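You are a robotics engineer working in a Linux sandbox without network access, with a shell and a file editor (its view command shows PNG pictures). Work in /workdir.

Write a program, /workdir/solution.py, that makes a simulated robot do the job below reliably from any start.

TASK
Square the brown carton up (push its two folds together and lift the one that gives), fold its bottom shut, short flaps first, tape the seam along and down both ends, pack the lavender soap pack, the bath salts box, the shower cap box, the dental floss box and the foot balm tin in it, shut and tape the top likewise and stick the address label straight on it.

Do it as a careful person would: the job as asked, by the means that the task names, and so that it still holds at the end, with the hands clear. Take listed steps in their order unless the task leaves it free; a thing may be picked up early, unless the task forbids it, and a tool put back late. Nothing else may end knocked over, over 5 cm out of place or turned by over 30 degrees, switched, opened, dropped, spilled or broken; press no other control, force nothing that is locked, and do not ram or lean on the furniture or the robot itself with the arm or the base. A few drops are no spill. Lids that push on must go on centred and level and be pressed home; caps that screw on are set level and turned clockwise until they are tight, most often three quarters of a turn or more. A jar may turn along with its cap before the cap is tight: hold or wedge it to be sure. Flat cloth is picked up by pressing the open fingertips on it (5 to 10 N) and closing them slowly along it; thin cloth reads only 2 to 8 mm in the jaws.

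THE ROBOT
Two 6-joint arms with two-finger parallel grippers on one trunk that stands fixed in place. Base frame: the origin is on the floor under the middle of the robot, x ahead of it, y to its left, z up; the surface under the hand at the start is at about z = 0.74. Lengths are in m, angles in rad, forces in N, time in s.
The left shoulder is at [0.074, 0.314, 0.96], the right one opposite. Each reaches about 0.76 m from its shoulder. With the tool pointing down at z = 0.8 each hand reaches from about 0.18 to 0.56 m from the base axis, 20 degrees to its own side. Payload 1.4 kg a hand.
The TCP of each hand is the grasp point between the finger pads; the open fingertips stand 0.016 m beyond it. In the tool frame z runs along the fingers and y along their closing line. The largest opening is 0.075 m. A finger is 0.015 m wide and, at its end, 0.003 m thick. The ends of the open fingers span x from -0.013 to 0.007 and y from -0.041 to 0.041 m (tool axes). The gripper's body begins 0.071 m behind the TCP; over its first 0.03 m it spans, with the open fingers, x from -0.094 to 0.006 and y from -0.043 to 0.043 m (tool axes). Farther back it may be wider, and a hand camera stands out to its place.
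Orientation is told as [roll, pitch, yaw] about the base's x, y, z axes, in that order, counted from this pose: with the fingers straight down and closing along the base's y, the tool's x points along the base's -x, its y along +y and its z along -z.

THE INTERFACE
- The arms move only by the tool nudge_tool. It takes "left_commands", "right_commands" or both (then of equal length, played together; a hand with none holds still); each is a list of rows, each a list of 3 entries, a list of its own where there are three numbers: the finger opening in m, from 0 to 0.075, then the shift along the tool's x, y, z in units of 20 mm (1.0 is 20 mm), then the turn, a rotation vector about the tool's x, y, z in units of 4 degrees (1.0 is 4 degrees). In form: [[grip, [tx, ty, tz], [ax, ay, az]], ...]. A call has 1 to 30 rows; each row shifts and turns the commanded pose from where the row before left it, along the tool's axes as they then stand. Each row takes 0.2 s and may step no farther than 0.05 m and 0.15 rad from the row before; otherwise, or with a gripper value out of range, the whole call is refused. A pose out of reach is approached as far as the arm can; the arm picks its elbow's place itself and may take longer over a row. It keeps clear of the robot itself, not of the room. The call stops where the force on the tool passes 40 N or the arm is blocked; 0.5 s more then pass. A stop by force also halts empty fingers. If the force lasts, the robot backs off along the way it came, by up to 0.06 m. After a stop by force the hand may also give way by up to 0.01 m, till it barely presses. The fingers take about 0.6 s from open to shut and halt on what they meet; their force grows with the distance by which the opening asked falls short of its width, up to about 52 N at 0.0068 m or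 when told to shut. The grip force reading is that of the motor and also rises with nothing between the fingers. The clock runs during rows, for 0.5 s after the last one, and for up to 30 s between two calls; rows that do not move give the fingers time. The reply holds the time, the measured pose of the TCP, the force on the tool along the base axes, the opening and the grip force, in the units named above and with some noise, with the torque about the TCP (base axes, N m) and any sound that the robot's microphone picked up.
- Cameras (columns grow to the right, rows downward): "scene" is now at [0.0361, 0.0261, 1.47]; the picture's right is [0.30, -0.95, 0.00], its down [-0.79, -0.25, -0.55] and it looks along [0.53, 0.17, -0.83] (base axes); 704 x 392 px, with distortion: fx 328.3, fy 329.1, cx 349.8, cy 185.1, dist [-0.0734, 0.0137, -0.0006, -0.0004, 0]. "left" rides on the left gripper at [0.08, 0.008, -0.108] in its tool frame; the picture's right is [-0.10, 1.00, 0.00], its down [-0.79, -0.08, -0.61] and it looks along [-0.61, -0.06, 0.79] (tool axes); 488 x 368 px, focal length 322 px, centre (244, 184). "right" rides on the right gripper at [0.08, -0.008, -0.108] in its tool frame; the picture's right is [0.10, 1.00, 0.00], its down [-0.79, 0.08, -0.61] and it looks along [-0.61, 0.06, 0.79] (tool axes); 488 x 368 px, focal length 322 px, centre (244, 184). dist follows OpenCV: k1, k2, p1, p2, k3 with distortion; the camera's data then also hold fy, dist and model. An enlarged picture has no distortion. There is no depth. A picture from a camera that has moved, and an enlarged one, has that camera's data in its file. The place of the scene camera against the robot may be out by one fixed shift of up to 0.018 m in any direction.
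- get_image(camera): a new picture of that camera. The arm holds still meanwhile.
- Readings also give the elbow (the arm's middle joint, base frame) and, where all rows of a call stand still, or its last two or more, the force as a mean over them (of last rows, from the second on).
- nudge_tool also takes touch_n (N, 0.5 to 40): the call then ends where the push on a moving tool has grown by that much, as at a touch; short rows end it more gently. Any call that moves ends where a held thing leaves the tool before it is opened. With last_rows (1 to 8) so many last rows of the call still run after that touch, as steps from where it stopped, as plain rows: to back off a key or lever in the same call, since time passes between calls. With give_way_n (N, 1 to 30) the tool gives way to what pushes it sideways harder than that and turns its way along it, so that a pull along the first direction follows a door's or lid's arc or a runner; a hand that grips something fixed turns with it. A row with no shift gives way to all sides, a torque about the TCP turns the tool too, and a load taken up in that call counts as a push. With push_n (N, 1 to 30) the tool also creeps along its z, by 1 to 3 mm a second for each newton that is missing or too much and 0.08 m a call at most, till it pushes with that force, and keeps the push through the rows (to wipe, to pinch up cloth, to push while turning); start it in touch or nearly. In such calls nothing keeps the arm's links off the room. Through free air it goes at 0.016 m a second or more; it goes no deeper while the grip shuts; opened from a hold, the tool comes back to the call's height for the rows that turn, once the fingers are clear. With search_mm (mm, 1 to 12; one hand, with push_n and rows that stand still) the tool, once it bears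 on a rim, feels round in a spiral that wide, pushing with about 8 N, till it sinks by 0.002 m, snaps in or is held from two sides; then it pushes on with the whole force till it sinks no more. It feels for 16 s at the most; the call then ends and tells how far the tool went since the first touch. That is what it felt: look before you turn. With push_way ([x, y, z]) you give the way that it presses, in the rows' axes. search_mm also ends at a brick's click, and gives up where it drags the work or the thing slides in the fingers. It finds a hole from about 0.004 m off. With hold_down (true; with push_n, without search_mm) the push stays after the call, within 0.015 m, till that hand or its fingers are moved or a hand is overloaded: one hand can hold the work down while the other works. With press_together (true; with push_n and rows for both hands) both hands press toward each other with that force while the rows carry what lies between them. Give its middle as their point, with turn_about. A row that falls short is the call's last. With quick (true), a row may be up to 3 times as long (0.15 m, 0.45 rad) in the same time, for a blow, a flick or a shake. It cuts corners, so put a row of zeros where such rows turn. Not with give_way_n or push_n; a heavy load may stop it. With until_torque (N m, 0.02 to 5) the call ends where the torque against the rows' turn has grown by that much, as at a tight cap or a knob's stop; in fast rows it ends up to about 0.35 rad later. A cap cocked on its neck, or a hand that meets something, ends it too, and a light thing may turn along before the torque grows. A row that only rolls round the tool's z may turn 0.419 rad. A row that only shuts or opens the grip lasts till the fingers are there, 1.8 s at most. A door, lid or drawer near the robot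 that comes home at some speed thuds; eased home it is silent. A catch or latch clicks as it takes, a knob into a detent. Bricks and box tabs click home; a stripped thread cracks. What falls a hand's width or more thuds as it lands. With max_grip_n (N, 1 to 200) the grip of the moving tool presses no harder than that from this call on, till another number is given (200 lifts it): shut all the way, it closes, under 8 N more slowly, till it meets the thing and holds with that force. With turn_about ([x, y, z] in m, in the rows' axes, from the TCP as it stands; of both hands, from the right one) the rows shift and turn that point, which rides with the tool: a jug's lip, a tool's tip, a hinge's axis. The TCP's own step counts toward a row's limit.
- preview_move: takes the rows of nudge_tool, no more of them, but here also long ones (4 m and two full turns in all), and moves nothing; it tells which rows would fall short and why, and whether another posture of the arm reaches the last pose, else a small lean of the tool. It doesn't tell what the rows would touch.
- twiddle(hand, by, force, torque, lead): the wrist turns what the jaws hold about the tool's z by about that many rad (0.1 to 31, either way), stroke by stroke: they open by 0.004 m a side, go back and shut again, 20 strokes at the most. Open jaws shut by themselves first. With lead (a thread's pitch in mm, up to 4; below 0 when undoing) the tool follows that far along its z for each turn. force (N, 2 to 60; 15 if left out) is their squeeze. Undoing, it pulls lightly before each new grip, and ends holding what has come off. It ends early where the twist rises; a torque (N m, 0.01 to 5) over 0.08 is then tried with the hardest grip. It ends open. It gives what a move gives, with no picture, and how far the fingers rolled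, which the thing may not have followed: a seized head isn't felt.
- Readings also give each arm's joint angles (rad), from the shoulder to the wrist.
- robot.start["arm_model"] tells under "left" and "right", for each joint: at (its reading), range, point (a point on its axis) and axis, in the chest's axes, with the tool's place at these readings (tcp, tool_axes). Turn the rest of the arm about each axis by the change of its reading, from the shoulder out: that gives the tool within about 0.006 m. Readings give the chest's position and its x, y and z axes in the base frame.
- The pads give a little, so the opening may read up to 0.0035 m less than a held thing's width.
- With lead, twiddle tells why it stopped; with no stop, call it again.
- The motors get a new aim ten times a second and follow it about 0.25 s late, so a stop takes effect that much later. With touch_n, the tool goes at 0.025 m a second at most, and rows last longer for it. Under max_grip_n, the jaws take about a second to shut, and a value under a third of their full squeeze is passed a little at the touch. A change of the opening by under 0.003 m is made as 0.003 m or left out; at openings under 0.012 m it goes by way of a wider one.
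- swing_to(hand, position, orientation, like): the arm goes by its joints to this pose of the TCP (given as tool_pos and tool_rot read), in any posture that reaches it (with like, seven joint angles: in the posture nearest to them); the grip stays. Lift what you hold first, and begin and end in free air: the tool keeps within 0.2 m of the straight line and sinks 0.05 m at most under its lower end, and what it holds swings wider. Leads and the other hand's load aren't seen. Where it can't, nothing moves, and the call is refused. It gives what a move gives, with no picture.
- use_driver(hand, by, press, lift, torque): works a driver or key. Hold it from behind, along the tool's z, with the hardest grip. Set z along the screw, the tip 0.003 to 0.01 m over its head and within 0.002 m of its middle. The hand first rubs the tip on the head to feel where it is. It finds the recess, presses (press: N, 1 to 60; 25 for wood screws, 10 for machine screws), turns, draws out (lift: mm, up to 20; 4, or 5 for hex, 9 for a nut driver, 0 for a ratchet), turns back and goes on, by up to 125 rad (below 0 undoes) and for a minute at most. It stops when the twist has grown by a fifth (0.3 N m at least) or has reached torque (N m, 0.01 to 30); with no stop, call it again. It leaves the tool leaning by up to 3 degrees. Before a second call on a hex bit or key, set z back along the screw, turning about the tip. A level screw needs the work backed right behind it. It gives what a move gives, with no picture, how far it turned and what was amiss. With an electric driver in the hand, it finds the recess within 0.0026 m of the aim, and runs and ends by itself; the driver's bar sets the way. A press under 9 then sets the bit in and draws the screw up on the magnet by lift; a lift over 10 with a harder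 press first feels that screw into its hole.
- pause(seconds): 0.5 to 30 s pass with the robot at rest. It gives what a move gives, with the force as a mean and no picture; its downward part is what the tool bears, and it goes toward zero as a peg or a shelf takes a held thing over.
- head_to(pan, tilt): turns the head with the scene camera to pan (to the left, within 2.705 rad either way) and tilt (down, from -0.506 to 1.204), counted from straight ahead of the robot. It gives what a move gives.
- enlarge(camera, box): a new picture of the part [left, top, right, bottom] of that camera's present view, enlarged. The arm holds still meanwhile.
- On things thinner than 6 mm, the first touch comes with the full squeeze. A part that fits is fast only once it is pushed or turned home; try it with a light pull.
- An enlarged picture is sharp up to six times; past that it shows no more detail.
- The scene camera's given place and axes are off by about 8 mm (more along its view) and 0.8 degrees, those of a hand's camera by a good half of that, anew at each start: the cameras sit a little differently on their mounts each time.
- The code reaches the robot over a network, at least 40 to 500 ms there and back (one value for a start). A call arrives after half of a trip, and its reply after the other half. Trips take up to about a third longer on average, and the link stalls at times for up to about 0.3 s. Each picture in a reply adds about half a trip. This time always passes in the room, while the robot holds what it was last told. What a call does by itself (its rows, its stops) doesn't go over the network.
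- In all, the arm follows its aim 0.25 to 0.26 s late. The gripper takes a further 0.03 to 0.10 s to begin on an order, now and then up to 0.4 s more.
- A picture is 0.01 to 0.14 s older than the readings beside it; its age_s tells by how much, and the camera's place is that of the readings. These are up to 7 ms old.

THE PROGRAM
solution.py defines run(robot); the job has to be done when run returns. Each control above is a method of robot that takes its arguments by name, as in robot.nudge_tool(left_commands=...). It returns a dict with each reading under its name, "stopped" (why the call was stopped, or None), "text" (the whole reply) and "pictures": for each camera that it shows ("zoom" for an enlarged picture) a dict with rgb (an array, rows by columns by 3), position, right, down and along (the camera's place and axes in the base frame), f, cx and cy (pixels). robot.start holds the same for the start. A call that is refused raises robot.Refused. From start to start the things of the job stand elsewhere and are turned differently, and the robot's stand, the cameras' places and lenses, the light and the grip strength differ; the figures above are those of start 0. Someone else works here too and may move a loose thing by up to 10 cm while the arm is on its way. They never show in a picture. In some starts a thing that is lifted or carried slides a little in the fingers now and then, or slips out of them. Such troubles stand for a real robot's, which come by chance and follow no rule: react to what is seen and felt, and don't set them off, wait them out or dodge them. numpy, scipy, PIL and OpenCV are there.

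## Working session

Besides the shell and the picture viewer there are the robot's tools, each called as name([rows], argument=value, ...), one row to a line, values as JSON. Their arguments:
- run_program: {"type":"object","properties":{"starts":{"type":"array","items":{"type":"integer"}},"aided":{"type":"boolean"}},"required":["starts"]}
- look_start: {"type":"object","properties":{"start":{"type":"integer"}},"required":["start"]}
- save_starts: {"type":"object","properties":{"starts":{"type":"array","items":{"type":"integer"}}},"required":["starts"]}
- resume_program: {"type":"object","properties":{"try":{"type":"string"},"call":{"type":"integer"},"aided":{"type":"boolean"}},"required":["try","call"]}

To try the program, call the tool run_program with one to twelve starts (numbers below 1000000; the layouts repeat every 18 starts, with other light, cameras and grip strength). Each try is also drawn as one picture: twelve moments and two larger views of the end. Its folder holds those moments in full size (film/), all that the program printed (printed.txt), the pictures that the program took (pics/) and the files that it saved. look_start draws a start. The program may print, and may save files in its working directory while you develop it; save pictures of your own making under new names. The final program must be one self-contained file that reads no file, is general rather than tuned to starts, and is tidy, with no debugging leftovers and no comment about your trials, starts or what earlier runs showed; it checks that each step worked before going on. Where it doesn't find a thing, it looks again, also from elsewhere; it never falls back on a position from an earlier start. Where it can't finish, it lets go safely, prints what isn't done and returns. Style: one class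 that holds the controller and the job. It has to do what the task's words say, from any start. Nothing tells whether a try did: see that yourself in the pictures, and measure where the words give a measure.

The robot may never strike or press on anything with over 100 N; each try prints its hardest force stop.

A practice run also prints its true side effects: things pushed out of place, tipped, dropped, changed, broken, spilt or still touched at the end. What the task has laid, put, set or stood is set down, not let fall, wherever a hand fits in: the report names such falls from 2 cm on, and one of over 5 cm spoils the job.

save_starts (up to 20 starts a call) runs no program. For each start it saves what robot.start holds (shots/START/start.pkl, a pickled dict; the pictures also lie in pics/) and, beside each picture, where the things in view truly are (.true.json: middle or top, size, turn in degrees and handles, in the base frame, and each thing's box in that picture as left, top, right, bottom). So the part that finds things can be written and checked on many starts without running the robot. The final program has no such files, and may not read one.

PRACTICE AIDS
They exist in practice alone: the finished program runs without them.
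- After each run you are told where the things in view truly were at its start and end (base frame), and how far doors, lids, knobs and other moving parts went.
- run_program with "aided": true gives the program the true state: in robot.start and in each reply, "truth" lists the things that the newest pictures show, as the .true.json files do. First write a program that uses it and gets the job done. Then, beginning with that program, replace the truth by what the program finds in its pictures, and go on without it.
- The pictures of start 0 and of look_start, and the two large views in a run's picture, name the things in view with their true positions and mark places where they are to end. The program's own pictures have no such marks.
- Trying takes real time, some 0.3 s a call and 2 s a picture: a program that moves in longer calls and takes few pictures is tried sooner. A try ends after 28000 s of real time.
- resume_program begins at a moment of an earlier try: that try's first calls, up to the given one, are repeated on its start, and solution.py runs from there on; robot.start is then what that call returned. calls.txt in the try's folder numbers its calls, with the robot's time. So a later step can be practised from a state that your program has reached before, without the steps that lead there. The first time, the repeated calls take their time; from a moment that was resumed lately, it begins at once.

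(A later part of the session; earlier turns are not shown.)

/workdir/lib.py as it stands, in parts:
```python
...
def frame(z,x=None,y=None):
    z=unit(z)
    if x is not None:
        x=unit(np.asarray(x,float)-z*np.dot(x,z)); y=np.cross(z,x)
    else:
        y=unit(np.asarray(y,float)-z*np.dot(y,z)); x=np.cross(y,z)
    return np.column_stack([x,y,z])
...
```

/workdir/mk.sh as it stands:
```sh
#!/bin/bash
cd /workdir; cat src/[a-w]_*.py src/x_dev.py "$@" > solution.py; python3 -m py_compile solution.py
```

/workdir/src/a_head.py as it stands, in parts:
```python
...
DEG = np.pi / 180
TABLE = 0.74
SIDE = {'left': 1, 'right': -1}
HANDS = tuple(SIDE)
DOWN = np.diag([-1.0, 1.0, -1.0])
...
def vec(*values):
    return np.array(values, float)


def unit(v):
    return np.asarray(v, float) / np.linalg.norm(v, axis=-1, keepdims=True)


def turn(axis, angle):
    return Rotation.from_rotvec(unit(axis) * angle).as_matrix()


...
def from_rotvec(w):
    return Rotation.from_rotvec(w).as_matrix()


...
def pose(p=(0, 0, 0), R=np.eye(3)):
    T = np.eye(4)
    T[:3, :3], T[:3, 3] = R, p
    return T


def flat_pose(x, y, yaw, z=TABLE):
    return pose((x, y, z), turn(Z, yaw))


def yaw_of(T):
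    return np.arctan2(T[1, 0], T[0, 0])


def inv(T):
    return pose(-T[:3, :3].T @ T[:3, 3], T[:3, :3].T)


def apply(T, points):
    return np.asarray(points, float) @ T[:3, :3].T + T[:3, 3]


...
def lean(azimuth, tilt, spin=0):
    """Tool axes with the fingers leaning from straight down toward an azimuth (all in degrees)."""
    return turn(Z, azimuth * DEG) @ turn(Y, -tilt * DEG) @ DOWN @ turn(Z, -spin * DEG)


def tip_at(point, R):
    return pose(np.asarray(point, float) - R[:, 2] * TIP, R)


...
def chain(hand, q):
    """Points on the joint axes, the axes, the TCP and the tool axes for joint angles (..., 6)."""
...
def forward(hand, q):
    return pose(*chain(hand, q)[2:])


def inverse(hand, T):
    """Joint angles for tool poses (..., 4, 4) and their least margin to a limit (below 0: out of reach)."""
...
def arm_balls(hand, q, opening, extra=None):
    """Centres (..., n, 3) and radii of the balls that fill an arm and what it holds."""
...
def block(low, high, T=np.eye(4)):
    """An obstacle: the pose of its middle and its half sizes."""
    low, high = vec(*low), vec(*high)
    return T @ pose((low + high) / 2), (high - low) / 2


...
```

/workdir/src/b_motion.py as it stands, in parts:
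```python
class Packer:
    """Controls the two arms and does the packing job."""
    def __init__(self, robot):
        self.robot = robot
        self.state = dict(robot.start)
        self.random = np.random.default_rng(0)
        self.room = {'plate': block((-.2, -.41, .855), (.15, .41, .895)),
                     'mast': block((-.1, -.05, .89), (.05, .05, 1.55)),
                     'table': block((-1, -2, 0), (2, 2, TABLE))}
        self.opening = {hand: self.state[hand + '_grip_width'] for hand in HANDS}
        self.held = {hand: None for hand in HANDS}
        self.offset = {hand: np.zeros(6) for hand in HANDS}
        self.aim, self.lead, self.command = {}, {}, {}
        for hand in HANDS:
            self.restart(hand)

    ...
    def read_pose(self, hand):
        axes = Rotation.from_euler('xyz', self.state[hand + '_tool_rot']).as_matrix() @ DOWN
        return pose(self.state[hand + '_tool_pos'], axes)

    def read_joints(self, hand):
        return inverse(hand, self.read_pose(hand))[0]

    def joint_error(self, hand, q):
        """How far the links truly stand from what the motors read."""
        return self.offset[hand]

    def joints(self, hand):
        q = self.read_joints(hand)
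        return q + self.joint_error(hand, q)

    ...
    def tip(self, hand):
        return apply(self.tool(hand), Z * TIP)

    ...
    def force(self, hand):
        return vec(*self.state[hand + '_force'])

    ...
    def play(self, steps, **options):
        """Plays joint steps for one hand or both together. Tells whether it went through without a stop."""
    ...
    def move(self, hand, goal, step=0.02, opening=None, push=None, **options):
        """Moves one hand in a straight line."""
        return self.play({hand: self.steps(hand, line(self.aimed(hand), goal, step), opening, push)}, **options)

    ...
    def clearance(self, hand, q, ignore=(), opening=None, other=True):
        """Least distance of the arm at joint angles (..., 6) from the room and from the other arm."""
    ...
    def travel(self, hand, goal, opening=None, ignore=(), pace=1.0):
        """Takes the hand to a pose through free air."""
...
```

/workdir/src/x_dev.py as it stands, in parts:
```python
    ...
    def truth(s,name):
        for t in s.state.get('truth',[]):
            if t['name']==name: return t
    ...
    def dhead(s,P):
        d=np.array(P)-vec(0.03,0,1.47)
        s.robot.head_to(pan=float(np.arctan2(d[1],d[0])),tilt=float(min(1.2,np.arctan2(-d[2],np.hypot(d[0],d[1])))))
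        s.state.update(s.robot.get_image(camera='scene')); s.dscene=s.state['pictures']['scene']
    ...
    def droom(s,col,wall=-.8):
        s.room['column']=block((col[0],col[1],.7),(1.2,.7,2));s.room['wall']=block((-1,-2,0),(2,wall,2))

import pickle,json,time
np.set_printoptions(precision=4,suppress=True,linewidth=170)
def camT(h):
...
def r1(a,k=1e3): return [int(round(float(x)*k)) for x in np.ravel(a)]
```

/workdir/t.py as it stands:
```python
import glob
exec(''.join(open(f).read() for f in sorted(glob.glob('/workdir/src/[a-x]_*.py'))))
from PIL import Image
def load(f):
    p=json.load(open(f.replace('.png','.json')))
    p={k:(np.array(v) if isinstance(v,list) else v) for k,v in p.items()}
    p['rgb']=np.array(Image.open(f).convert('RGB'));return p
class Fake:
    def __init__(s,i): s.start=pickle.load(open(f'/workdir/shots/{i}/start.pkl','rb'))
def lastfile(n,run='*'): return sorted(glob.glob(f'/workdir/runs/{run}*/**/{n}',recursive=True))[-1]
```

View /workdir/v/a.png

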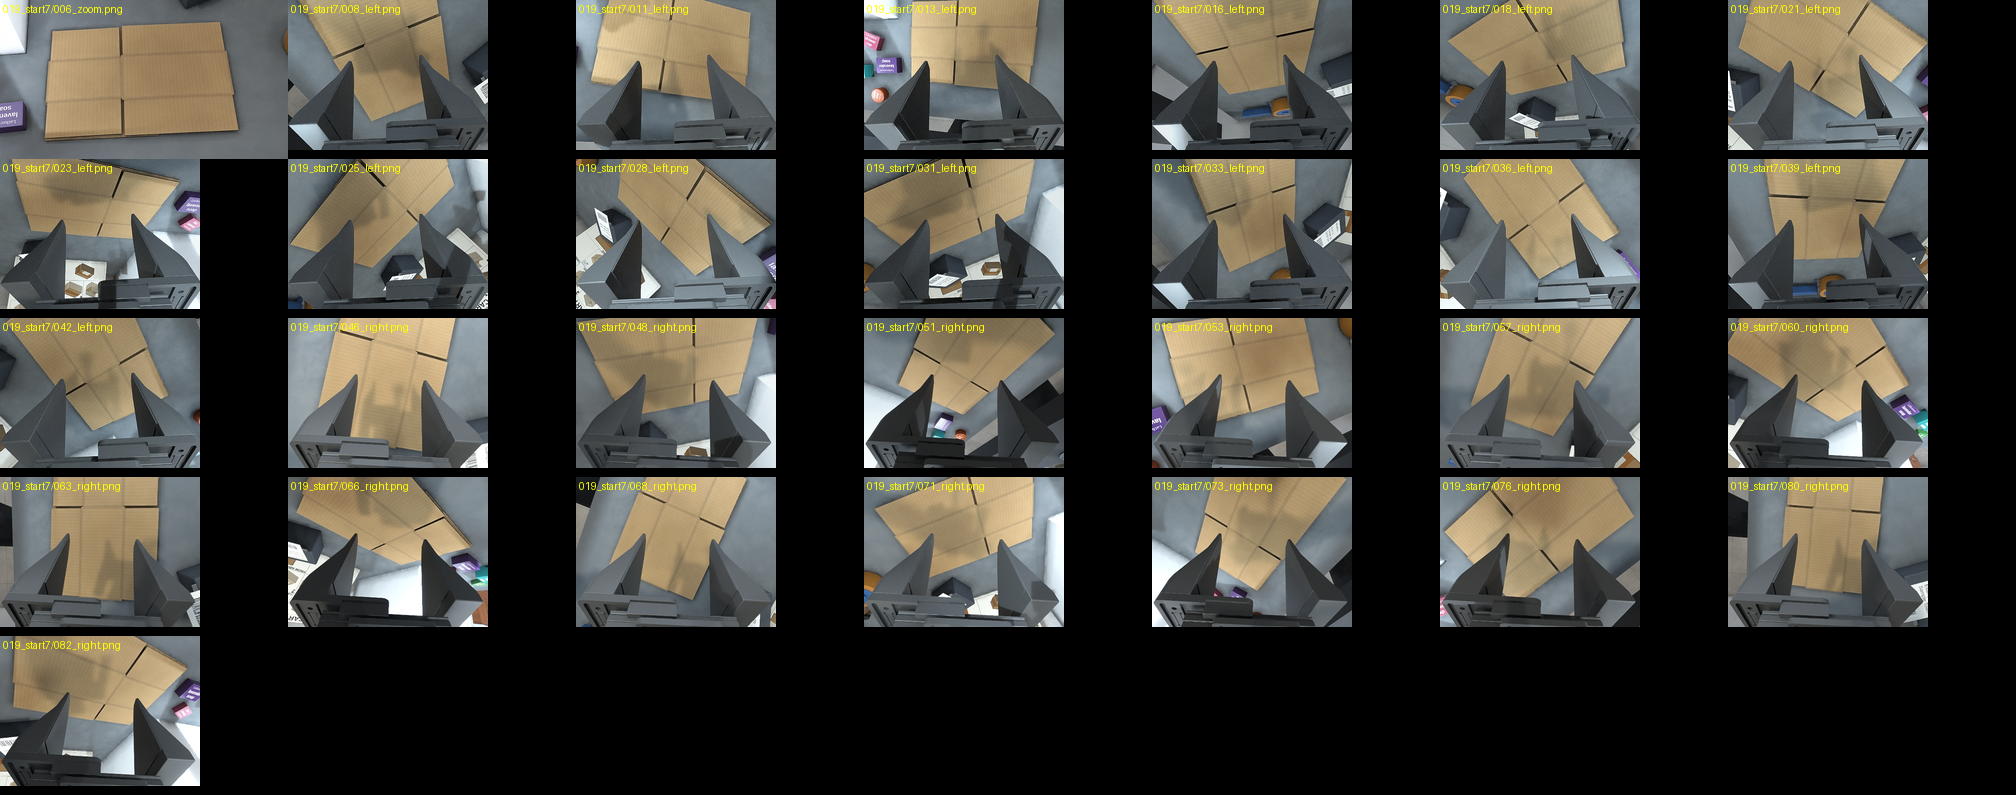

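```bash
cd /workdir && python3 - <<'EOF'
s=open('src/a_head.py').read()
s+='''CORNERS = np.array([(x, y, z) for x in (-1, 1) for y in (-1, 1) for z in (-1, 1)], float)

# Carton: inner length and width, card thickness, and for long and short flaps the hinge's distance from the middle.
LENGTH, WIDTH, CARD, FLAP = 0.22, 0.15, 0.0035, 0.076
HINGE, SLOT, FLAT = (0.0503, 0.0461), 0.003, 2 * DEG
WALLS = ('front', 'right', 'back', 'left')


def wall_frames(opening):
    """Middle of each wall's inner face: x along the wall, y toward the carton's top, z inward."""
    rise = WIDTH * vec(np.cos(opening), 0, np.sin(opening))
    return [pose(), pose(LENGTH / 2 * X + rise / 2, turn(Y, -opening)), pose(rise, turn(Y, -np.pi)),
            pose(-LENGTH / 2 * X + rise / 2, turn(Y, -np.pi - opening))]


def carton_panels(opening, bottom=(0, 0, 0, 0), top=(0, 0, 0, 0)):
    """The four walls and eight flaps as blocks in the front wall's frame. Flap angles count inward."""
    walls, flaps = [], []
    for i, T in enumerate(wall_frames(opening)):
        half, hinge = (WIDTH if i % 2 else LENGTH) / 2, HINGE[i % 2]
        walls.append(block((-half - 0.001, -hinge, -CARD), (half + 0.001, hinge, 0), T))
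        for end, angle in ((-1, bottom[i]), (1, top[i])):
            root = T @ pose((0, end * hinge, -CARD / 2), turn(X, end * angle) @ turn(Z, (1 - end) * np.pi / 2))
            flaps.append(block((-half + SLOT, 0, -CARD / 2), (half - SLOT, FLAP, CARD / 2), root))
    return walls + flaps


def placed(T, blocks):
    return [(T @ B, half) for B, half in blocks]


class View:
    pass


def camera_pose(picture):
    axes = Rotation.from_matrix(np.column_stack([picture[k] for k in ('right', 'down', 'along')])).as_matrix()
    return pose(picture['position'], axes)


def project(picture, points):
    """Pixels (0 is the middle of the first one) of points in the base frame."""
    p = apply(inv(picture['pose']), points)
    x, y = (p[..., i] / np.maximum(p[..., 2], 0.01) for i in (0, 1))
    return np.stack([picture['cx'] + picture['f'] * x, picture['cy'] + picture['f'] * y], -1) - 0.5


def rays(picture, pixels):
    d = (np.asarray(pixels, float) + 0.5 - (picture['cx'], picture['cy'])) / picture['f']
    return unit(np.concatenate([d, np.ones_like(d[..., :1])], -1) @ picture['pose'][:3, :3].T)


def on_level(picture, pixels, z):
    d, eye = rays(picture, pixels), picture['pose'][:3, 3]
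    return eye + d * (z - eye[2]) / d[..., 2:]


def sample(image, pixels):
    pixels = np.asarray(pixels, np.float32)
    return cv2.remap(image, pixels[..., 0], pixels[..., 1], cv2.INTER_LINEAR, borderMode=cv2.BORDER_CONSTANT)


def silhouette(picture, blocks, scale=1):
    mask = np.zeros(np.array(picture['rgb'].shape[:2]) * scale, np.uint8)
    for T, half in blocks:
        corners = (project(picture, apply(T, CORNERS * half)) + 0.5) * scale - 0.5
        cv2.fillConvexPoly(mask, cv2.convexHull(np.clip(corners * 8, -1e6, 1e6).astype(np.int32)), 255, shift=3)
    return mask


def outline(picture, blocks, spacing=0.008):
    """Points on the outline of some blocks: the block's number, the point in it, and the outward way in the picture."""
    numbers, points, normals, pixels = [], [], [], []
    for number, (T, half) in enumerate(blocks):
        eye = apply(inv(T), picture['pose'][:3, 3])
        for axis in np.flatnonzero(half > 0.005):
            b, c = (axis + 1) % 3, (axis + 2) % 3
            for sb, sc in ((1, 1), (1, -1), (-1, 1), (-1, -1)):
                if (sb * eye[b] > half[b]) == (sc * eye[c] > half[c]):
                    continue
                local = np.zeros((int(2 * half[axis] / spacing) + 1, 3))
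                local[:, axis] = np.linspace(0.003 - half[axis], half[axis] - 0.003, len(local))
                local[:, b], local[:, c] = sb * half[b], sc * half[c]
                at = project(picture, apply(T, local))
                way = unit(at[-1] - at[0] + 1e-9)
                normal = vec(way[1], -way[0])
                normal *= np.sign(normal @ (at.mean(0) - project(picture, T[:3, 3])))
                numbers += [number] * len(local)
                points += list(local)
                normals += [normal] * len(local)
                pixels += list(at)
    numbers, points, normals, pixels = map(np.array, (numbers, points, normals, pixels))
    beyond = pixels[:, None] + normals[:, None] * vec(1.0, 2.5, 4.5)[:, None]
    keep = sample(silhouette(picture, blocks, 2), beyond * 2 + 0.5).max(1) < 128
    return numbers[keep], points[keep], normals[keep], pixels[keep]


def card_map(rgb):
    """How much each pixel looks like brown card, from 0 to 1."""
    r, g, b = np.moveaxis(cv2.GaussianBlur(rgb, (0, 0), 0.6), -1, 0)
    total = r + g + b + 6
    warmth = (r - b) / total
    hue = (g - b) / np.maximum(r - b, 1)
    return (np.clip((warmth - 0.05) / 0.07, 0, 1) * np.clip((0.36 - warmth) / 0.05, 0, 1)
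            * np.clip((0.33 - np.abs(hue - 0.55)) / 0.1, 0, 1)).astype(np.float32)


def find_edges(picture, pixels, normals, reach):
    """Looks along the normals for the place where card ends. Gives the offsets and which of them count."""
    along = np.arange(-reach - 4, reach + 4.01, 0.5)
    sideways = normals[:, ::-1] * (1, -1)
    grid = pixels[:, None] + normals[:, None] * along[:, None]
    card = sum(sample(picture['card'], grid + k * sideways[:, None]) for k in (-1.5, 0, 1.5)) / 3
    clear = sample(picture['clear'], grid)
    total, hidden = np.cumsum(card, 1), np.cumsum(clear < 0.99, 1)
    score = (2 * total[:, 8:-8] - total[:, :-16] - total[:, 16:]) / 8
    score *= hidden[:, 16:] == hidden[:, :-16]
    best = (score - 0.3 * np.abs(along[8:-8]) / (reach + 2)).argmax(1)
    rows = np.arange(len(best))
    offset = along[8:-8][best] + 0.25
    near = pixels[:, None] + normals[:, None] * (offset[:, None] + np.arange(-3, 3.01, 0.5))[..., None]
    warm = sum(sample(picture['warm'], near + k * sideways[:, None]) for k in (-1.5, 0, 1.5))
    drop = np.maximum(warm[:, :-1] - warm[:, 1:], 0) ** 2
    offset += drop @ np.arange(-2.75, 3, 0.5) / (drop.sum(1) + 1e-6)
    return offset, score[rows, best] > 0.5


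'''.replace('class View:\n    pass\n\n\n','')
open('src/a_head.py','w').write(s)
EOF
cat > cal.py <<'EOF'
exec(open('/workdir/t.py').read())
import sys
def prep(pic,h=None,st=None):
    p=dict(pic);p['pose']=camera_pose(p);rgb=p['rgb'].astype(np.float32)
    p['card']=card_map(rgb);p['warm']=rgb[...,0]-rgb[...,2]
    clear=np.ones(rgb.shape[:2],np.float32);clear[[0,-1]]=0;clear[:,[0,-1]]=0
    if h:
        q=np.delete(st[h+'_joint angles'],2);c,r=arm_balls(h,q,st[h+'_grip_width'])
        for cc,rr in list(zip(c,r))[20:]:
            d=apply(inv(p['pose']),cc)
            if d[2]>.02: cv2.circle(clear,tuple(int(v) for v in project(p,cc)),int(p['f']*(rr+.004)*np.linalg.norm(d)/d[2]**2),0,-1)
    p['clear']=clear;return p
def delta(x): return pose(x[:3],from_rotvec(x[3:6]))
def pts(blocks,n,l): 
    T=np.array([b[0] for b in blocks])[n];return np.einsum('nij,nj->ni',T[:,:3,:3],l)+T[:,:3,3]
def pnp(p,blocks):
    T0=p['pose'];x=np.zeros(6)
    for reach in (30,20,10,5,3,3):
        p['pose']=T0@delta(x)
        n,l,nr,px=outline(p,blocks);o,ok=find_edges(p,px,nr,reach);P=pts(blocks,n,l)[ok];tg=(px+nr*o[:,None])[ok];nr=nr[ok]
        f=lambda x:np.r_[((project({**p,'pose':T0@delta(x)},P)-tg)*nr).sum(1),x[:3]/.03,x[3:]/.1]
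        r=least_squares(f,x,loss='cauchy',f_scale=max(.7,reach/5));x=r.x
    p['pose']=T0@delta(x);p['obs']=(n[ok],l[ok],nr,tg,r.fun[:-6]);return x
def draw(p):
    im=cv2.resize(p['rgb'],None,fx=2,fy=2);im[cv2.resize(p['clear'],None,fx=2,fy=2)<.5]//=2
    for t,nr,e in zip(p['obs'][3],p['obs'][2],p['obs'][4]):
        cv2.circle(im,tuple(int(v) for v in t*2+1),1,(0,255,0) if abs(e)<1 else (255,0,0),-1)
    return im
if __name__=='__main__':
  for run in sorted(glob.glob('runs/019*')):
    L=pickle.load(open(glob.glob(run+'/**/cal.pkl',recursive=True)[0],'rb'))
    c=[t for t in L[2][1]['truth']+L[3][1]['truth'] if t['name']=='brown carton'][0]
    blocks=placed(flat_pose(*c['centre'][:2],c['yaw']*DEG,TABLE+CARD),carton_panels(FLAT));ims=[];out=[]
    for l in L[1:]:
        h=l[0] if l[0] in HANDS else None
        p=prep(l[2],h,l[1]);T0=p['pose'];x=pnp(p,blocks);ims.append(draw(p));out.append((l,T0,p))
        print(l[0],r1(x[:3]),np.round(x[3:]/DEG,1),len(p['obs'][0]),np.round(np.median(abs(p['obs'][4])),2))
    pickle.dump((out,c),open('/tmp/pnp_%s.pkl'%run[-1],'wb'))
  Image.fromarray(np.vstack([np.hstack(ims[2:4]),np.hstack(ims[16:18])])).save('v/a.png')
EOF
python3 cal.py
```

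```text
zoom [10, -2, -4] [-0.5  0.1 -0.2] 173 0.14
left [1, -2, -7] [ 1.6 -0.3 -1. ] 123 0.31
left [-5, -13, 1] [-1.8  2.4  0.5] 98 0.1
left [-4, -11, 2] [-1.4  2.6  0.2] 116 0.17
left [2, 0, -5] [ 1.8 -0.6 -1. ] 95 0.41
left [-5, -12, -2] [-1.4  2.3  1.2] 161 0.18
left [-4, 0, -4] [0.9 2.5 1.4] 85 0.2
left [-4, -13, -4] [-1.9  1.8  1.1] 122 0.27
left [-4, -13, -2] [-1.7  2.1  1. ] 130 0.24
left [1, -3, -7] [ 1.6  0.1 -0.9] 122 0.24
left [-6, 0, -3] [ 2.3  1.1 -0.1] 107 0.27
left [-3, 0, -4] [ 2.1  0.3 -0.9] 83 0.29
left [-5, -13, -3] [-1.8  2.1  1. ] 109 0.21
left [-3, 3, -3] [ 2.5  0.4 -0.6] 124 0.17
left [-6, -4, -2] [1.3 2.4 0.8] 129 0.17
right [-6, 0, 0] [ 0.4  1.6 -0.9] 114 0.16
right [-9, 5, 1] [ 0.9  1.4 -1.6] 86 0.09
right [-6, 1, -1] [ 0.9  1.4 -1.3] 81 0.16
right [-4, 0, -1] [ 0.5  0.6 -1.8] 95 0.12
right [-5, 0, -1] [-0.3  1.4 -0.9] 84 0.2
right [-4, -1, 1] [-0.3  1.5 -1.6] 94 0.06
right [-4, 0, -2] [ 0.3  1.6 -1.5] 114 0.13
right [-2, 1, 3] [-0.4  1.1 -1.9] 82 0.13
right [-7, 2, 1] [ 0.1  2.1 -1.2] 97 0.1
right [-2, 1, 1] [ 0.3  1.4 -1.4] 95 0.12
right [-4, -3, 2] [-0.5  1.6 -1.6] 119 0.14
right [-5, 0, 1] [-0.2  1.5 -1.8] 86 0.1
right [-2, -2, 3] [-0.3  0.9 -1.2] 83 0.18
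right [-6, 0, -2] [ 0.5  1.9 -1.5] 108 0.15
zoom [6, 8, 0] [ 0.3  0.3 -0.3] 168 0.15
left [4, -1, 1] [ 1.  -1.3 -0.5] 75 0.09
left [10, -5, 5] [-0.6 -3.6  0.4] 101 0.21
left [9, -4, 5] [-1.1 -2.7  0.1] 82 0.18
left [3, 0, 0] [ 0.5 -1.2 -0.7] 87 0.12
left [9, 3, -1] [ 1.8 -0.   0.1] 108 0.12
left [4, 7, 1] [1.  0.8 0.7] 102 0.16
left [7, 2, 5] [0.8 1.  1.9] 112 0.19
left [10, 1, 2] [ 1.7 -0.5  0.9] 100 0.08
left [4, 4, 0] [0.8 1.2 0.7] 105 0.12
left [11, 3, 2] [ 1.6 -0.1  1.2] 90 0.09
left [4, 0, 2] [ 1.2 -1.8  0.1] 73 0.14
left [3, 4, 0] [0.3 0.9 0.5] 98 0.11
left [8, -1, -1] [ 1.4 -1.4 -1. ] 69 0.08
left [2, 2, 3] [-0.3  1.2  1. ] 88 0.13
right [-9, 18, -4] [ 0.6  0.7 -2.6] 61 0.08
right [-10, 7, -4] [ 1.8  1.1 -2.4] 95 0.2
right [-7, -4, -3] [-1.1  2.  -1.8] 116 0.17
right [-9, -7, 1] [-1.1  2.6 -2.5] 88 0.25
right [-4, 5, -2] [ 0.9 -0.2 -3.6] 90 0.12
right [-15, 2, -4] [ 1.3  2.5 -1.6] 103 0.14
right [25, 6, -1] [ 0.8 -4.5 -2.7] 67 0.23
right [-14, 0, -5] [ 1.5  2.4 -2.1] 121 0.09
right [-3, 7, -5] [ 1.3  0.5 -2.7] 81 0.15
right [-8, 7, -3] [ 1.8  0.5 -2.9] 112 0.11
right [-10, -7, -3] [-0.5  3.  -1.9] 100 0.16
right [-10, -8, -2] [-0.9  2.6 -2.1] 85 0.11
right [4, 7, -3] [ 1.1 -1.  -2.7] 73 0.19
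right [-13, 5, -4] [ 1.8  1.8 -1.8] 112 0.13
```

View /workdir/v/a.png

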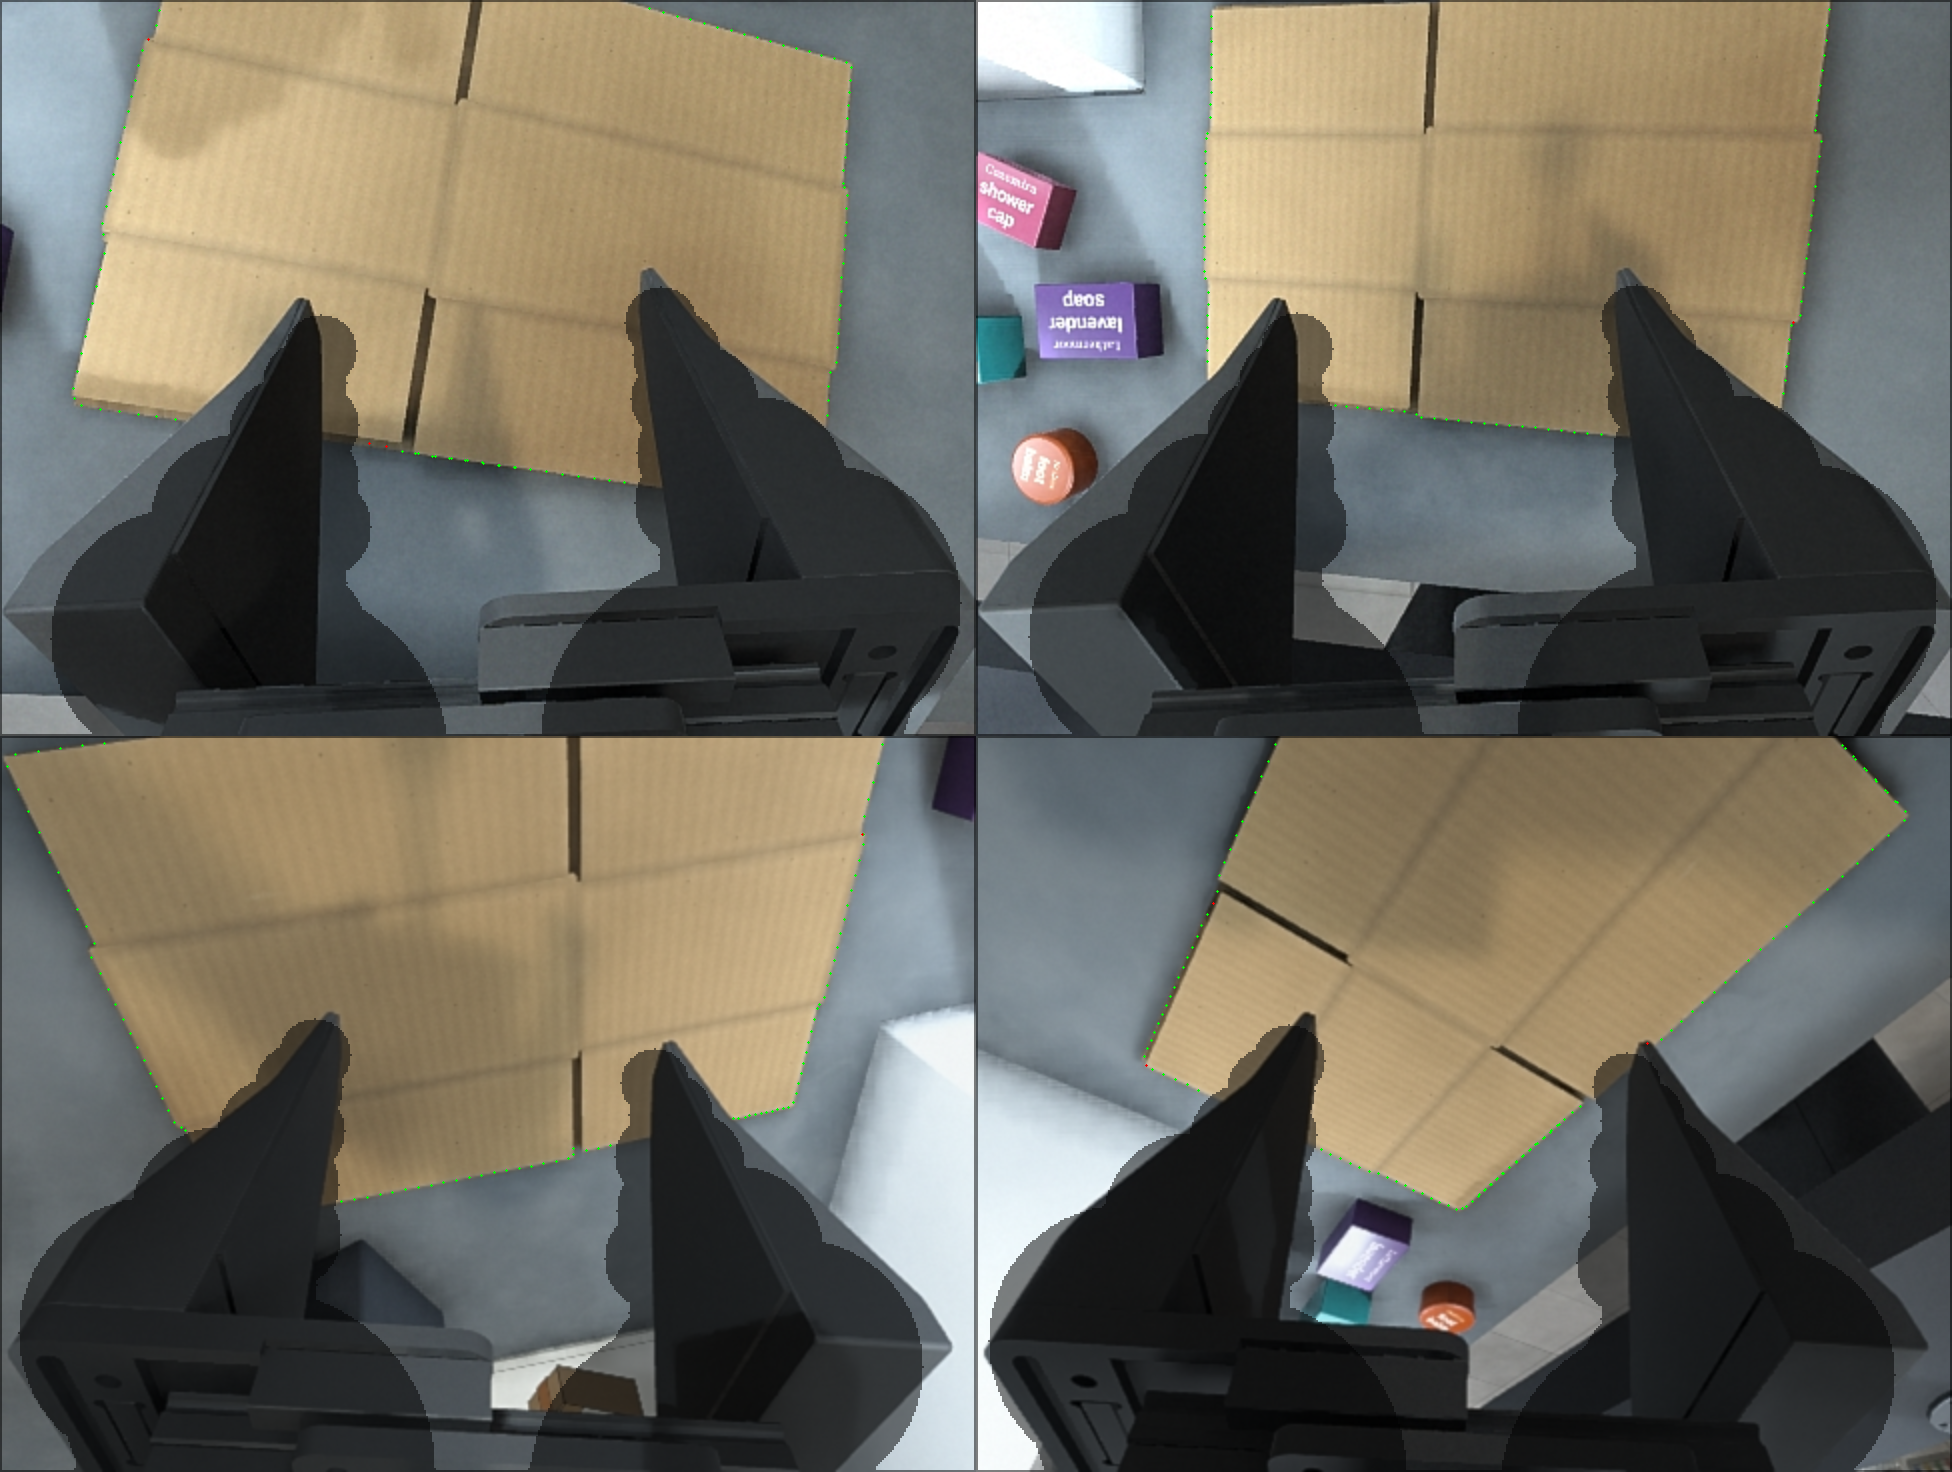

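```bash
cd /workdir && cat > cal2.py <<'EOF'
exec(open('/workdir/cal.py').read().split("if __name__")[0])
def grav(h,q):
    P,AX,t,R=chain(h,q)
    ms=[((P[1]+P[2])/2,1.3,2),((P[2]+P[3])/2,1.0,3),(P[4]*.8+P[3]*.2,.45,4),(P[4],.4,5),(t+R@vec(-.04,0,-.1),.7,6)]
    tau=np.zeros(6)
    for c,m,n in ms: tau[:n]+=np.cross(AX[:n],c-P[:n])@(-Z*9.81*m)
    return tau
data={k:pickle.load(open(f'/tmp/pnp_{k}.pkl','rb')) for k in '71'}
def run(k,h,feats,show=False):
    out,c=data[k];V=[(l,T0,p) for l,T0,p in out if l[0]==h]
    C=flat_pose(*c['centre'][:2],c['yaw']*DEG,TABLE+CARD);B=carton_panels(FLAT)
    qs=[];ob=[];prev=None;dirs=[]
    for l,T0,p in V:
        st=l[1];T=pose(st[h+'_tool_pos'],Rotation.from_euler('xyz',st[h+'_tool_rot']).as_matrix()@DOWN);q=inverse(h,T)[0]
        n,lo,nr,tg,e=p['obs'];g=abs(e)<1
        ob.append((q,inv(T)@T0,pts(B,n,lo)[g],nr[g],tg[g],p,grav(h,q),np.sign(q-prev) if prev is not None else 0*q));prev=q
    nf=len(feats)
    def cam(x,o):
        q=o[0];dq=x[:6].copy()
        for i,f in enumerate(feats): dq+=x[15+6*i:21+6*i]*f(o)
        return forward(h,q+dq)@o[1]@delta(x[6:12])
    def f(x):
        Cx=C@flat_pose(x[12],x[13],x[14],0)
        return np.concatenate([((project({**o[5],'pose':cam(x,o)},apply(Cx,o[2]))-o[4])*o[3]).sum(1) for o in ob]+[x[:6]/.03,x[6:9]/.004,x[9:12]/.01,x[12:14]/.0001,x[14:15]/.005,x[15:]/.05])
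    r=least_squares(f,np.zeros(15+6*nf));x=r.x
    print(k,h,'rms px %.2f'%np.sqrt(np.mean(r.fun[:-len(x)]**2)),'off',r1(x[:6]),'cam',r1(x[6:12]),*[r1(x[15+6*i:21+6*i]) for i in range(nf)])
    return x,ob,cam
if __name__=='__main__':
  for name,feats in (('offset',[]),('flex',[lambda o:o[6]]),('flex+sign',[lambda o:o[6],lambda o:np.tanh(o[6]/.05)]),('flex+sign+dir',[lambda o:o[6],lambda o:np.tanh(o[6]/.05),lambda o:o[7]])):
    print(name)
    for k in '71':
        for h in HANDS: run(k,h,feats)
EOF
python3 cal2.py
```

```text
offset
7 left rms px 0.92 off [-16, -10, 20, 11, -10, -24] cam [2, 2, 3, 2, 1, 5]
7 right rms px 1.31 off [-15, -3, 11, 11, -21, -36] cam [-1, 1, -3, 2, -7, -12]
1 left rms px 0.73 off [13, 5, -8, 15, 43, 12] cam [-1, -7, -3, -2, 10, -2]
1 right rms px 0.78 off [-3, -5, 10, -1, -10, -25] cam [-3, 0, -1, 2, 8, -4]
flex
7 left rms px 0.77 off [-18, 5, -25, 25, -12, -19] cam [2, 0, 2, -1, 1, 8] [0, 0, 4, 12, 1, 101]
7 right rms px 1.08 off [-13, 11, -38, 17, -19, -47] cam [-2, 1, -4, -4, -6, -6] [0, 0, 7, 8, -25, 30]
1 left rms px 0.63 off [12, 6, -14, 11, 42, 15] cam [-1, -7, -4, -3, 9, 0] [0, 1, -1, 13, -10, 166]
1 right rms px 0.73 off [-6, 4, -15, 1, -14, -29] cam [-2, 0, -2, 0, 4, -7] [0, 0, 3, 2, -11, -43]
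flex+sign
7 left rms px 0.72 off [-18, 4, -2, 21, -12, -18] cam [1, 1, 1, -1, 2, 9] [0, -1, 1, 2, -13, 2] [0, 10, -5, 3, 1, 10]
7 right rms px 1.03 off [-15, 4, -8, 16, -20, -48] cam [-2, 0, -4, -4, -5, -8] [0, -1, 5, 1, -37, 0] [0, 12, -23, 2, 2, 12]
1 left rms px 0.62 off [12, 1, -3, 3, 42, 15] cam [-1, -7, -4, -3, 9, 0] [0, 1, -1, 13, -9, -6] [0, 4, -9, 9, 0, 13]
1 right rms px 0.68 off [-6, 2, -3, 0, -14, -30] cam [-2, 0, -2, -1, 3, -6] [0, 0, 2, -1, -27, -1] [0, 5, -9, 1, 3, -5]
flex+sign+dir
7 left rms px 0.47 off [-16, 6, -3, 27, -10, -24] cam [2, 0, 0, -4, 1, 2] [0, -1, 0, -4, -8, 0] [0, 17, -9, 3, 1, 11] [-3, 0, 1, -1, -1, 1]
7 right rms px 0.92 off [-13, 7, -6, 17, -18, -48] cam [-2, 2, -6, -1, -5, -10] [0, -1, 2, -3, -41, 0] [0, 19, -18, 2, 3, 4] [-3, 0, 1, 0, -4, 1]
1 left rms px 0.49 off [11, 2, -5, 3, 42, 16] cam [0, -6, -4, -3, 8, -1] [0, 0, 1, 5, -14, -3] [0, 6, -13, 9, 2, 8] [-3, -1, 0, 0, -3, -1]
1 right rms px 0.47 off [-8, 5, -6, 4, -14, -30] cam [0, 0, -4, -2, -2, -7] [0, 0, 3, -2, -14, 0] [0, 14, -18, 1, 0, -3] [-3, 0, -1, -1, 0, 0]
```

```bash
cd /workdir
cat > src/c_vision.py <<'EOF'
    # ---------------------------------------------------------------- pictures

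    def camera_of(self, picture, errors=None):
        """Where a picture's camera truly was, given the errors of the joints and of the mounts."""
        errors, hand = self.errors if errors is None else errors, picture['hand']
        if hand is None:
            T = picture['given']
            return pose(T[:3, 3] + errors['scene'][:3], from_rotvec(errors['scene'][3:]) @ T[:3, :3])
        mount = pose(errors[hand][6:9], from_rotvec(errors[hand][9:]))
        return forward(hand, picture['joints'] + errors[hand][:6]) @ picture['given'] @ mount

    def prepare(self, raw, hand):
        picture = {key: raw[key] for key in ('f', 'cx', 'cy')}
        rgb = raw['rgb'].astype(np.float32)
        picture.update(rgb=rgb, hand=hand, given=camera_pose(raw), card=card_map(rgb), warm=rgb[..., 0] - rgb[..., 2])
        if hand:
            picture['joints'] = self.joints(hand) - self.errors[hand][:6]
            picture['given'] = inv(self.read_pose(hand)) @ picture['given']
        picture['pose'] = self.camera_of(picture)
        clear = np.pad(np.ones(np.array(rgb.shape[:2]) - 2, np.float32), 1)
        ring = np.column_stack([np.cos(np.arange(12) * np.pi / 6), np.sin(np.arange(12) * np.pi / 6)])
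        for arm in HANDS:
            centres, radii = arm_balls(arm, self.joints(arm), self.state[arm + '_grip_width'], self.held[arm])
            seen = apply(inv(picture['pose']), centres)
            sizes = (radii + (0.005 if arm == hand else 0.009)) * np.linalg.norm(seen, axis=1) / seen[:, 2] ** 2
            discs = project(picture, centres)[:, None] + picture['f'] * sizes[:, None, None] * ring
            groups = [range(0, 4), range(4, 10), range(10, 14), range(14, 17), range(17, 20)] * (arm != hand)
            groups += [range(20, 28), range(28, 41), range(41, 54)] + [[i] for i in range(54, len(radii))]
            for group in groups:
                group = [i for i in group if seen[i, 2] > radii[i]]
                if group:
                    hull = cv2.convexHull(np.clip(discs[group].reshape(-1, 2), -9999, 9999).astype(np.int32))
                    cv2.fillConvexPoly(clear, hull, 0)
        picture['clear'] = clear
        return picture

    def hand_picture(self, hand):
        self.state.update(self.robot.get_image(camera=hand))
        return self.prepare(self.state['pictures'][hand], hand)

    def point_head(self, point):
        way = point - vec(0.03, 0, 1.47)
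        self.state.update(self.robot.head_to(pan=float(np.arctan2(way[1], way[0])),
                                             tilt=float(min(1.2, np.arctan2(-way[2], np.hypot(*way[:2]))))))
        raw = self.robot.get_image(camera='scene')['pictures']['scene']
        self.overview = self.prepare(raw, None)

    def scene_picture(self, point=None, radius=0.25):
        """An undistorted picture of the scene camera: all of it, or what lies round a point."""
        size = vec(*self.overview['rgb'].shape[1::-1])
        middle, half = size / 2, size / 2
        if point is not None:
            distance = np.linalg.norm(point - self.overview['pose'][:3, 3])
            half = np.minimum(self.overview['f'] * radius / distance * vec(1.3, 1), half)
            middle = np.clip(project(self.overview, point), half, size - half)
        box = [int(v) for v in np.r_[middle - half, middle + half]]
        self.state.update(self.robot.enlarge(camera='scene', box=box))
        return self.prepare(self.state['pictures']['zoom'], None)

    def fit_outline(self, pictures, model, x, spread, reaches=(16, 10, 6, 3, 3), cameras=None):
        """Fits x so that the outline of the blocks model(x) lies on the edges of card in the pictures.

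        spread is the expected error of x. Gives x and, for each picture, the share of the outline that was found.
        """
        guess, spread = np.array(x, float), np.array(spread, float)
        scaled, shares = np.zeros(len(guess)), [0] * len(pictures)

        def views(x):
            return [{**p, 'pose': cameras(p, x)} for p in pictures] if cameras else pictures

        for reach in reaches:
            x = guess + scaled * spread
            blocks, found = model(x), []
            for k, picture in enumerate(views(x)):
                numbers, points, normals, pixels = outline(picture, blocks)
                offsets, good = find_edges(picture, pixels, normals, reach)
                visible = sample(picture['clear'], pixels[:, None] + normals[:, None] * vec(-4, 4)[:, None]).min(1)
                shares[k] = (good & (np.abs(offsets) < 2)).sum() / max((visible > 0.99).sum(), 20)
                found.append([a[good] for a in (numbers, points, normals, pixels + normals * offsets[:, None])])
            width = max(1.0, reach / 4)

            def residuals(scaled):
                x = guess + scaled * spread
                frames, parts = np.array([T for T, _ in model(x)]), [scaled]
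                for picture, (numbers, points, normals, targets) in zip(views(x), found):
                    world = np.einsum('nij,nj->ni', frames[numbers, :3, :3], points) + frames[numbers, :3, 3]
                    miss = ((project(picture, world) - targets) * normals).sum(1) / width
                    parts.append(0.4 * np.sign(miss) * np.sqrt(np.log1p(miss ** 2)))
                return np.concatenate(parts)

            scaled = least_squares(residuals, scaled, max_nfev=8, diff_step=None).x
        return guess + scaled * spread, shares

    # ---------------------------------------------------------------- calibration

    def viewpoints(self, hand, point, count):
        """Well spread joint angles from which the hand's camera sees a point above the fingers."""
        mount, poses = self.mounts[hand], []
        ray = mount[:3, :3] @ unit((0, -0.25, 1))
        for _ in range(600):
            way = lean(self.random.uniform(-130, 130), self.random.uniform(0, 50))[:, 2]
            normal = np.cross(ray, way)
            R = turn(way, self.random.uniform(0, 2 * np.pi)) @ turn(normal, np.arccos(ray @ way))
            poses.append(pose(point - way * self.random.uniform(0.34, 0.44) - R @ mount[:3, 3], R))
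        q, margin = inverse(hand, np.array(poses))
        q = q[margin > 0.15]
        q = q[self.clearance(hand, q) > 0.05]
        chosen = [self.aim[hand]]
        while len(chosen) <= min(count, len(q)):
            chosen.append(q[np.linalg.norm((q[:, None] - chosen) * vec(2, 2, 2, 1, 1, 0.6), axis=2).min(1).argmax()])
        return sorted(chosen[1:], key=lambda one: one[5])

    def calibrate(self):
        """Finds the errors of the joints and of the cameras from pictures of the flat carton."""
        middle = apply(self.carton, (WIDTH / 2, 0, 0))
        panels, pictures = carton_panels(FLAT), [self.scene_picture(middle, 0.24)]
        for hand in HANDS:
            for q in self.viewpoints(hand, middle, 6):
                self.travel(hand, forward(hand, q))
                pictures.append(self.hand_picture(hand))
            self.park(hand)

        def errors(x):
            return {'scene': x[3:9], 'left': x[9:21], 'right': x[21:33]}

        def model(x):
            return placed(flat_pose(*x[:3], TABLE + CARD), panels)

        arm = [0.015] * 3 + [0.025] * 3 + [0.004] * 3 + [0.008] * 3
        start = np.r_[self.carton[:2, 3], yaw_of(self.carton), np.zeros(30)]
        x, shares = self.fit_outline(pictures, model, start, [0.02, 0.02, 0.04] + [0.01] * 3 + [0.012] * 3 + arm * 2,
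                                     (34, 24, 14, 8, 4, 3), lambda p, x: self.camera_of(p, errors(x)))
        self.carton, self.errors = flat_pose(*x[:3], TABLE + CARD), errors(x)
        self.overview['pose'] = self.camera_of(self.overview)
        for hand in HANDS:
            self.aim[hand] = self.aim[hand] + self.errors[hand][:6]
        return shares

    def park(self, hand):
        side = SIDE[hand]
        self.travel(hand, pose((0.25, 0.42 * side, 1.02), lean(25 * side, 5)))

EOF
python3 - <<'EOF'
s=open('src/b_motion.py').read()
s=s.replace("        self.offset = {hand: np.zeros(6) for hand in HANDS}\n","        self.errors = {'scene': np.zeros(6), 'left': np.zeros(12), 'right': np.zeros(12)}\n        self.mounts = {hand: inv(self.read_pose(hand)) @ camera_pose(self.state['pictures'][hand]) for hand in HANDS}\n")
s=s.replace("self.aim, self.lead, self.command = {}, {}, {}","self.aim, self.command, self.lead = {}, {}, {hand: np.zeros(6) for hand in HANDS}")
s=s.replace('''    def joint_error(self, hand, q):
        """How far the links truly stand from what the motors read."""
        return self.offset[hand]
''','''    def joint_error(self, hand):
        """How far the links truly stand from what the motors read: fixed offsets and the first joint's play."""
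        return self.errors[hand][:6] - vec(0.6 * self.lead[hand][0], 0, 0, 0, 0, 0)
''').replace("self.joint_error(hand, q)","self.joint_error(hand)")
s=s.replace("        q = self.read_joints(hand)\n        return q + self.joint_error(hand)","        return self.read_joints(hand) + self.joint_error(hand)")
s=s.replace('''    def read_joints(self, hand):
        return inverse(hand, self.read_pose(hand))[0]

''','').replace("self.read_joints(hand)","inverse(hand, self.read_pose(hand))[0]")
open('src/b_motion.py','w').write(s)
s=open('src/x_dev.py').read()
s=s.replace("\nimport pickle,json,time","""    def dstart(s,cal=True):
        c=s.truth('brown carton');s.carton=flat_pose(*c['centre'][:2],c['yaw']*DEG,TABLE+CARD)
        col={426:((.505,.21),-.6),517:((.56,.065),-.75),379:((.61,.22),-.6)}[round(c['centre'][0]*1e3)];s.droom(*col)
        for h in HANDS: s.park(h)
        s.point_head(vec(.45,col[0][1]-.25,.78))
        if cal:
            s.room['stuff']=block((0,-1,0),(1,1,.82));t=time.process_time();sh=s.calibrate();del s.room['stuff']
            print('cal',np.round(sh,2),r1(s.carton[:3,3]),round(yaw_of(s.carton)/DEG,1),{k:r1(v) for k,v in s.errors.items()},round(time.process_time()-t))
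    def dsave(s,tag):
        import base64,zlib
        d={k:v for k,v in s.__dict__.items() if k not in('robot','state','random')}
        d['overview']={k:(v if k in('f','cx','cy','pose','given','hand') else np.zeros((392,704,0))) for k,v in d['overview'].items()}
        pickle.dump(d,open(tag+'.pkl','wb'))
    def dload(s,path):
        s.__dict__.update(pickle.load(open(path,'rb')))

import pickle,json,time""")
s=s.replace("""        s.robot.head_to(pan=float(np""","""        s.robot.head_to(pan=float(np""")
open('src/x_dev.py','w').write(s)
EOF
cat > e.py <<'EOF'
def run(robot):
    s=Packer(robot);s.dstart();s.dsave('cal')
    C=s.carton
    for h in HANDS:
        for P,R in (((.0,0,0),lean(-50*SIDE[h],35)),((.15,-.02,0),lean(0,20,-30*SIDE[h])),((.15,.02,0),lean(-50*SIDE[h],45,-90*SIDE[h]))):
            P=apply(C,P);P[2]=.7522
            try: s.travel(h,tip_at(P+Z*.02,R))
            except Trouble as e: print(e);continue
            s.move(h,tip_at(P-Z*.008,R),step=.004);print(h,r1(s.tip(h)-P),s.force(h))
            s.move(h,tip_at(P+Z*.04,R))
        s.park(h)
EOF
./mk.sh e.py
```

```text
(no output)
```

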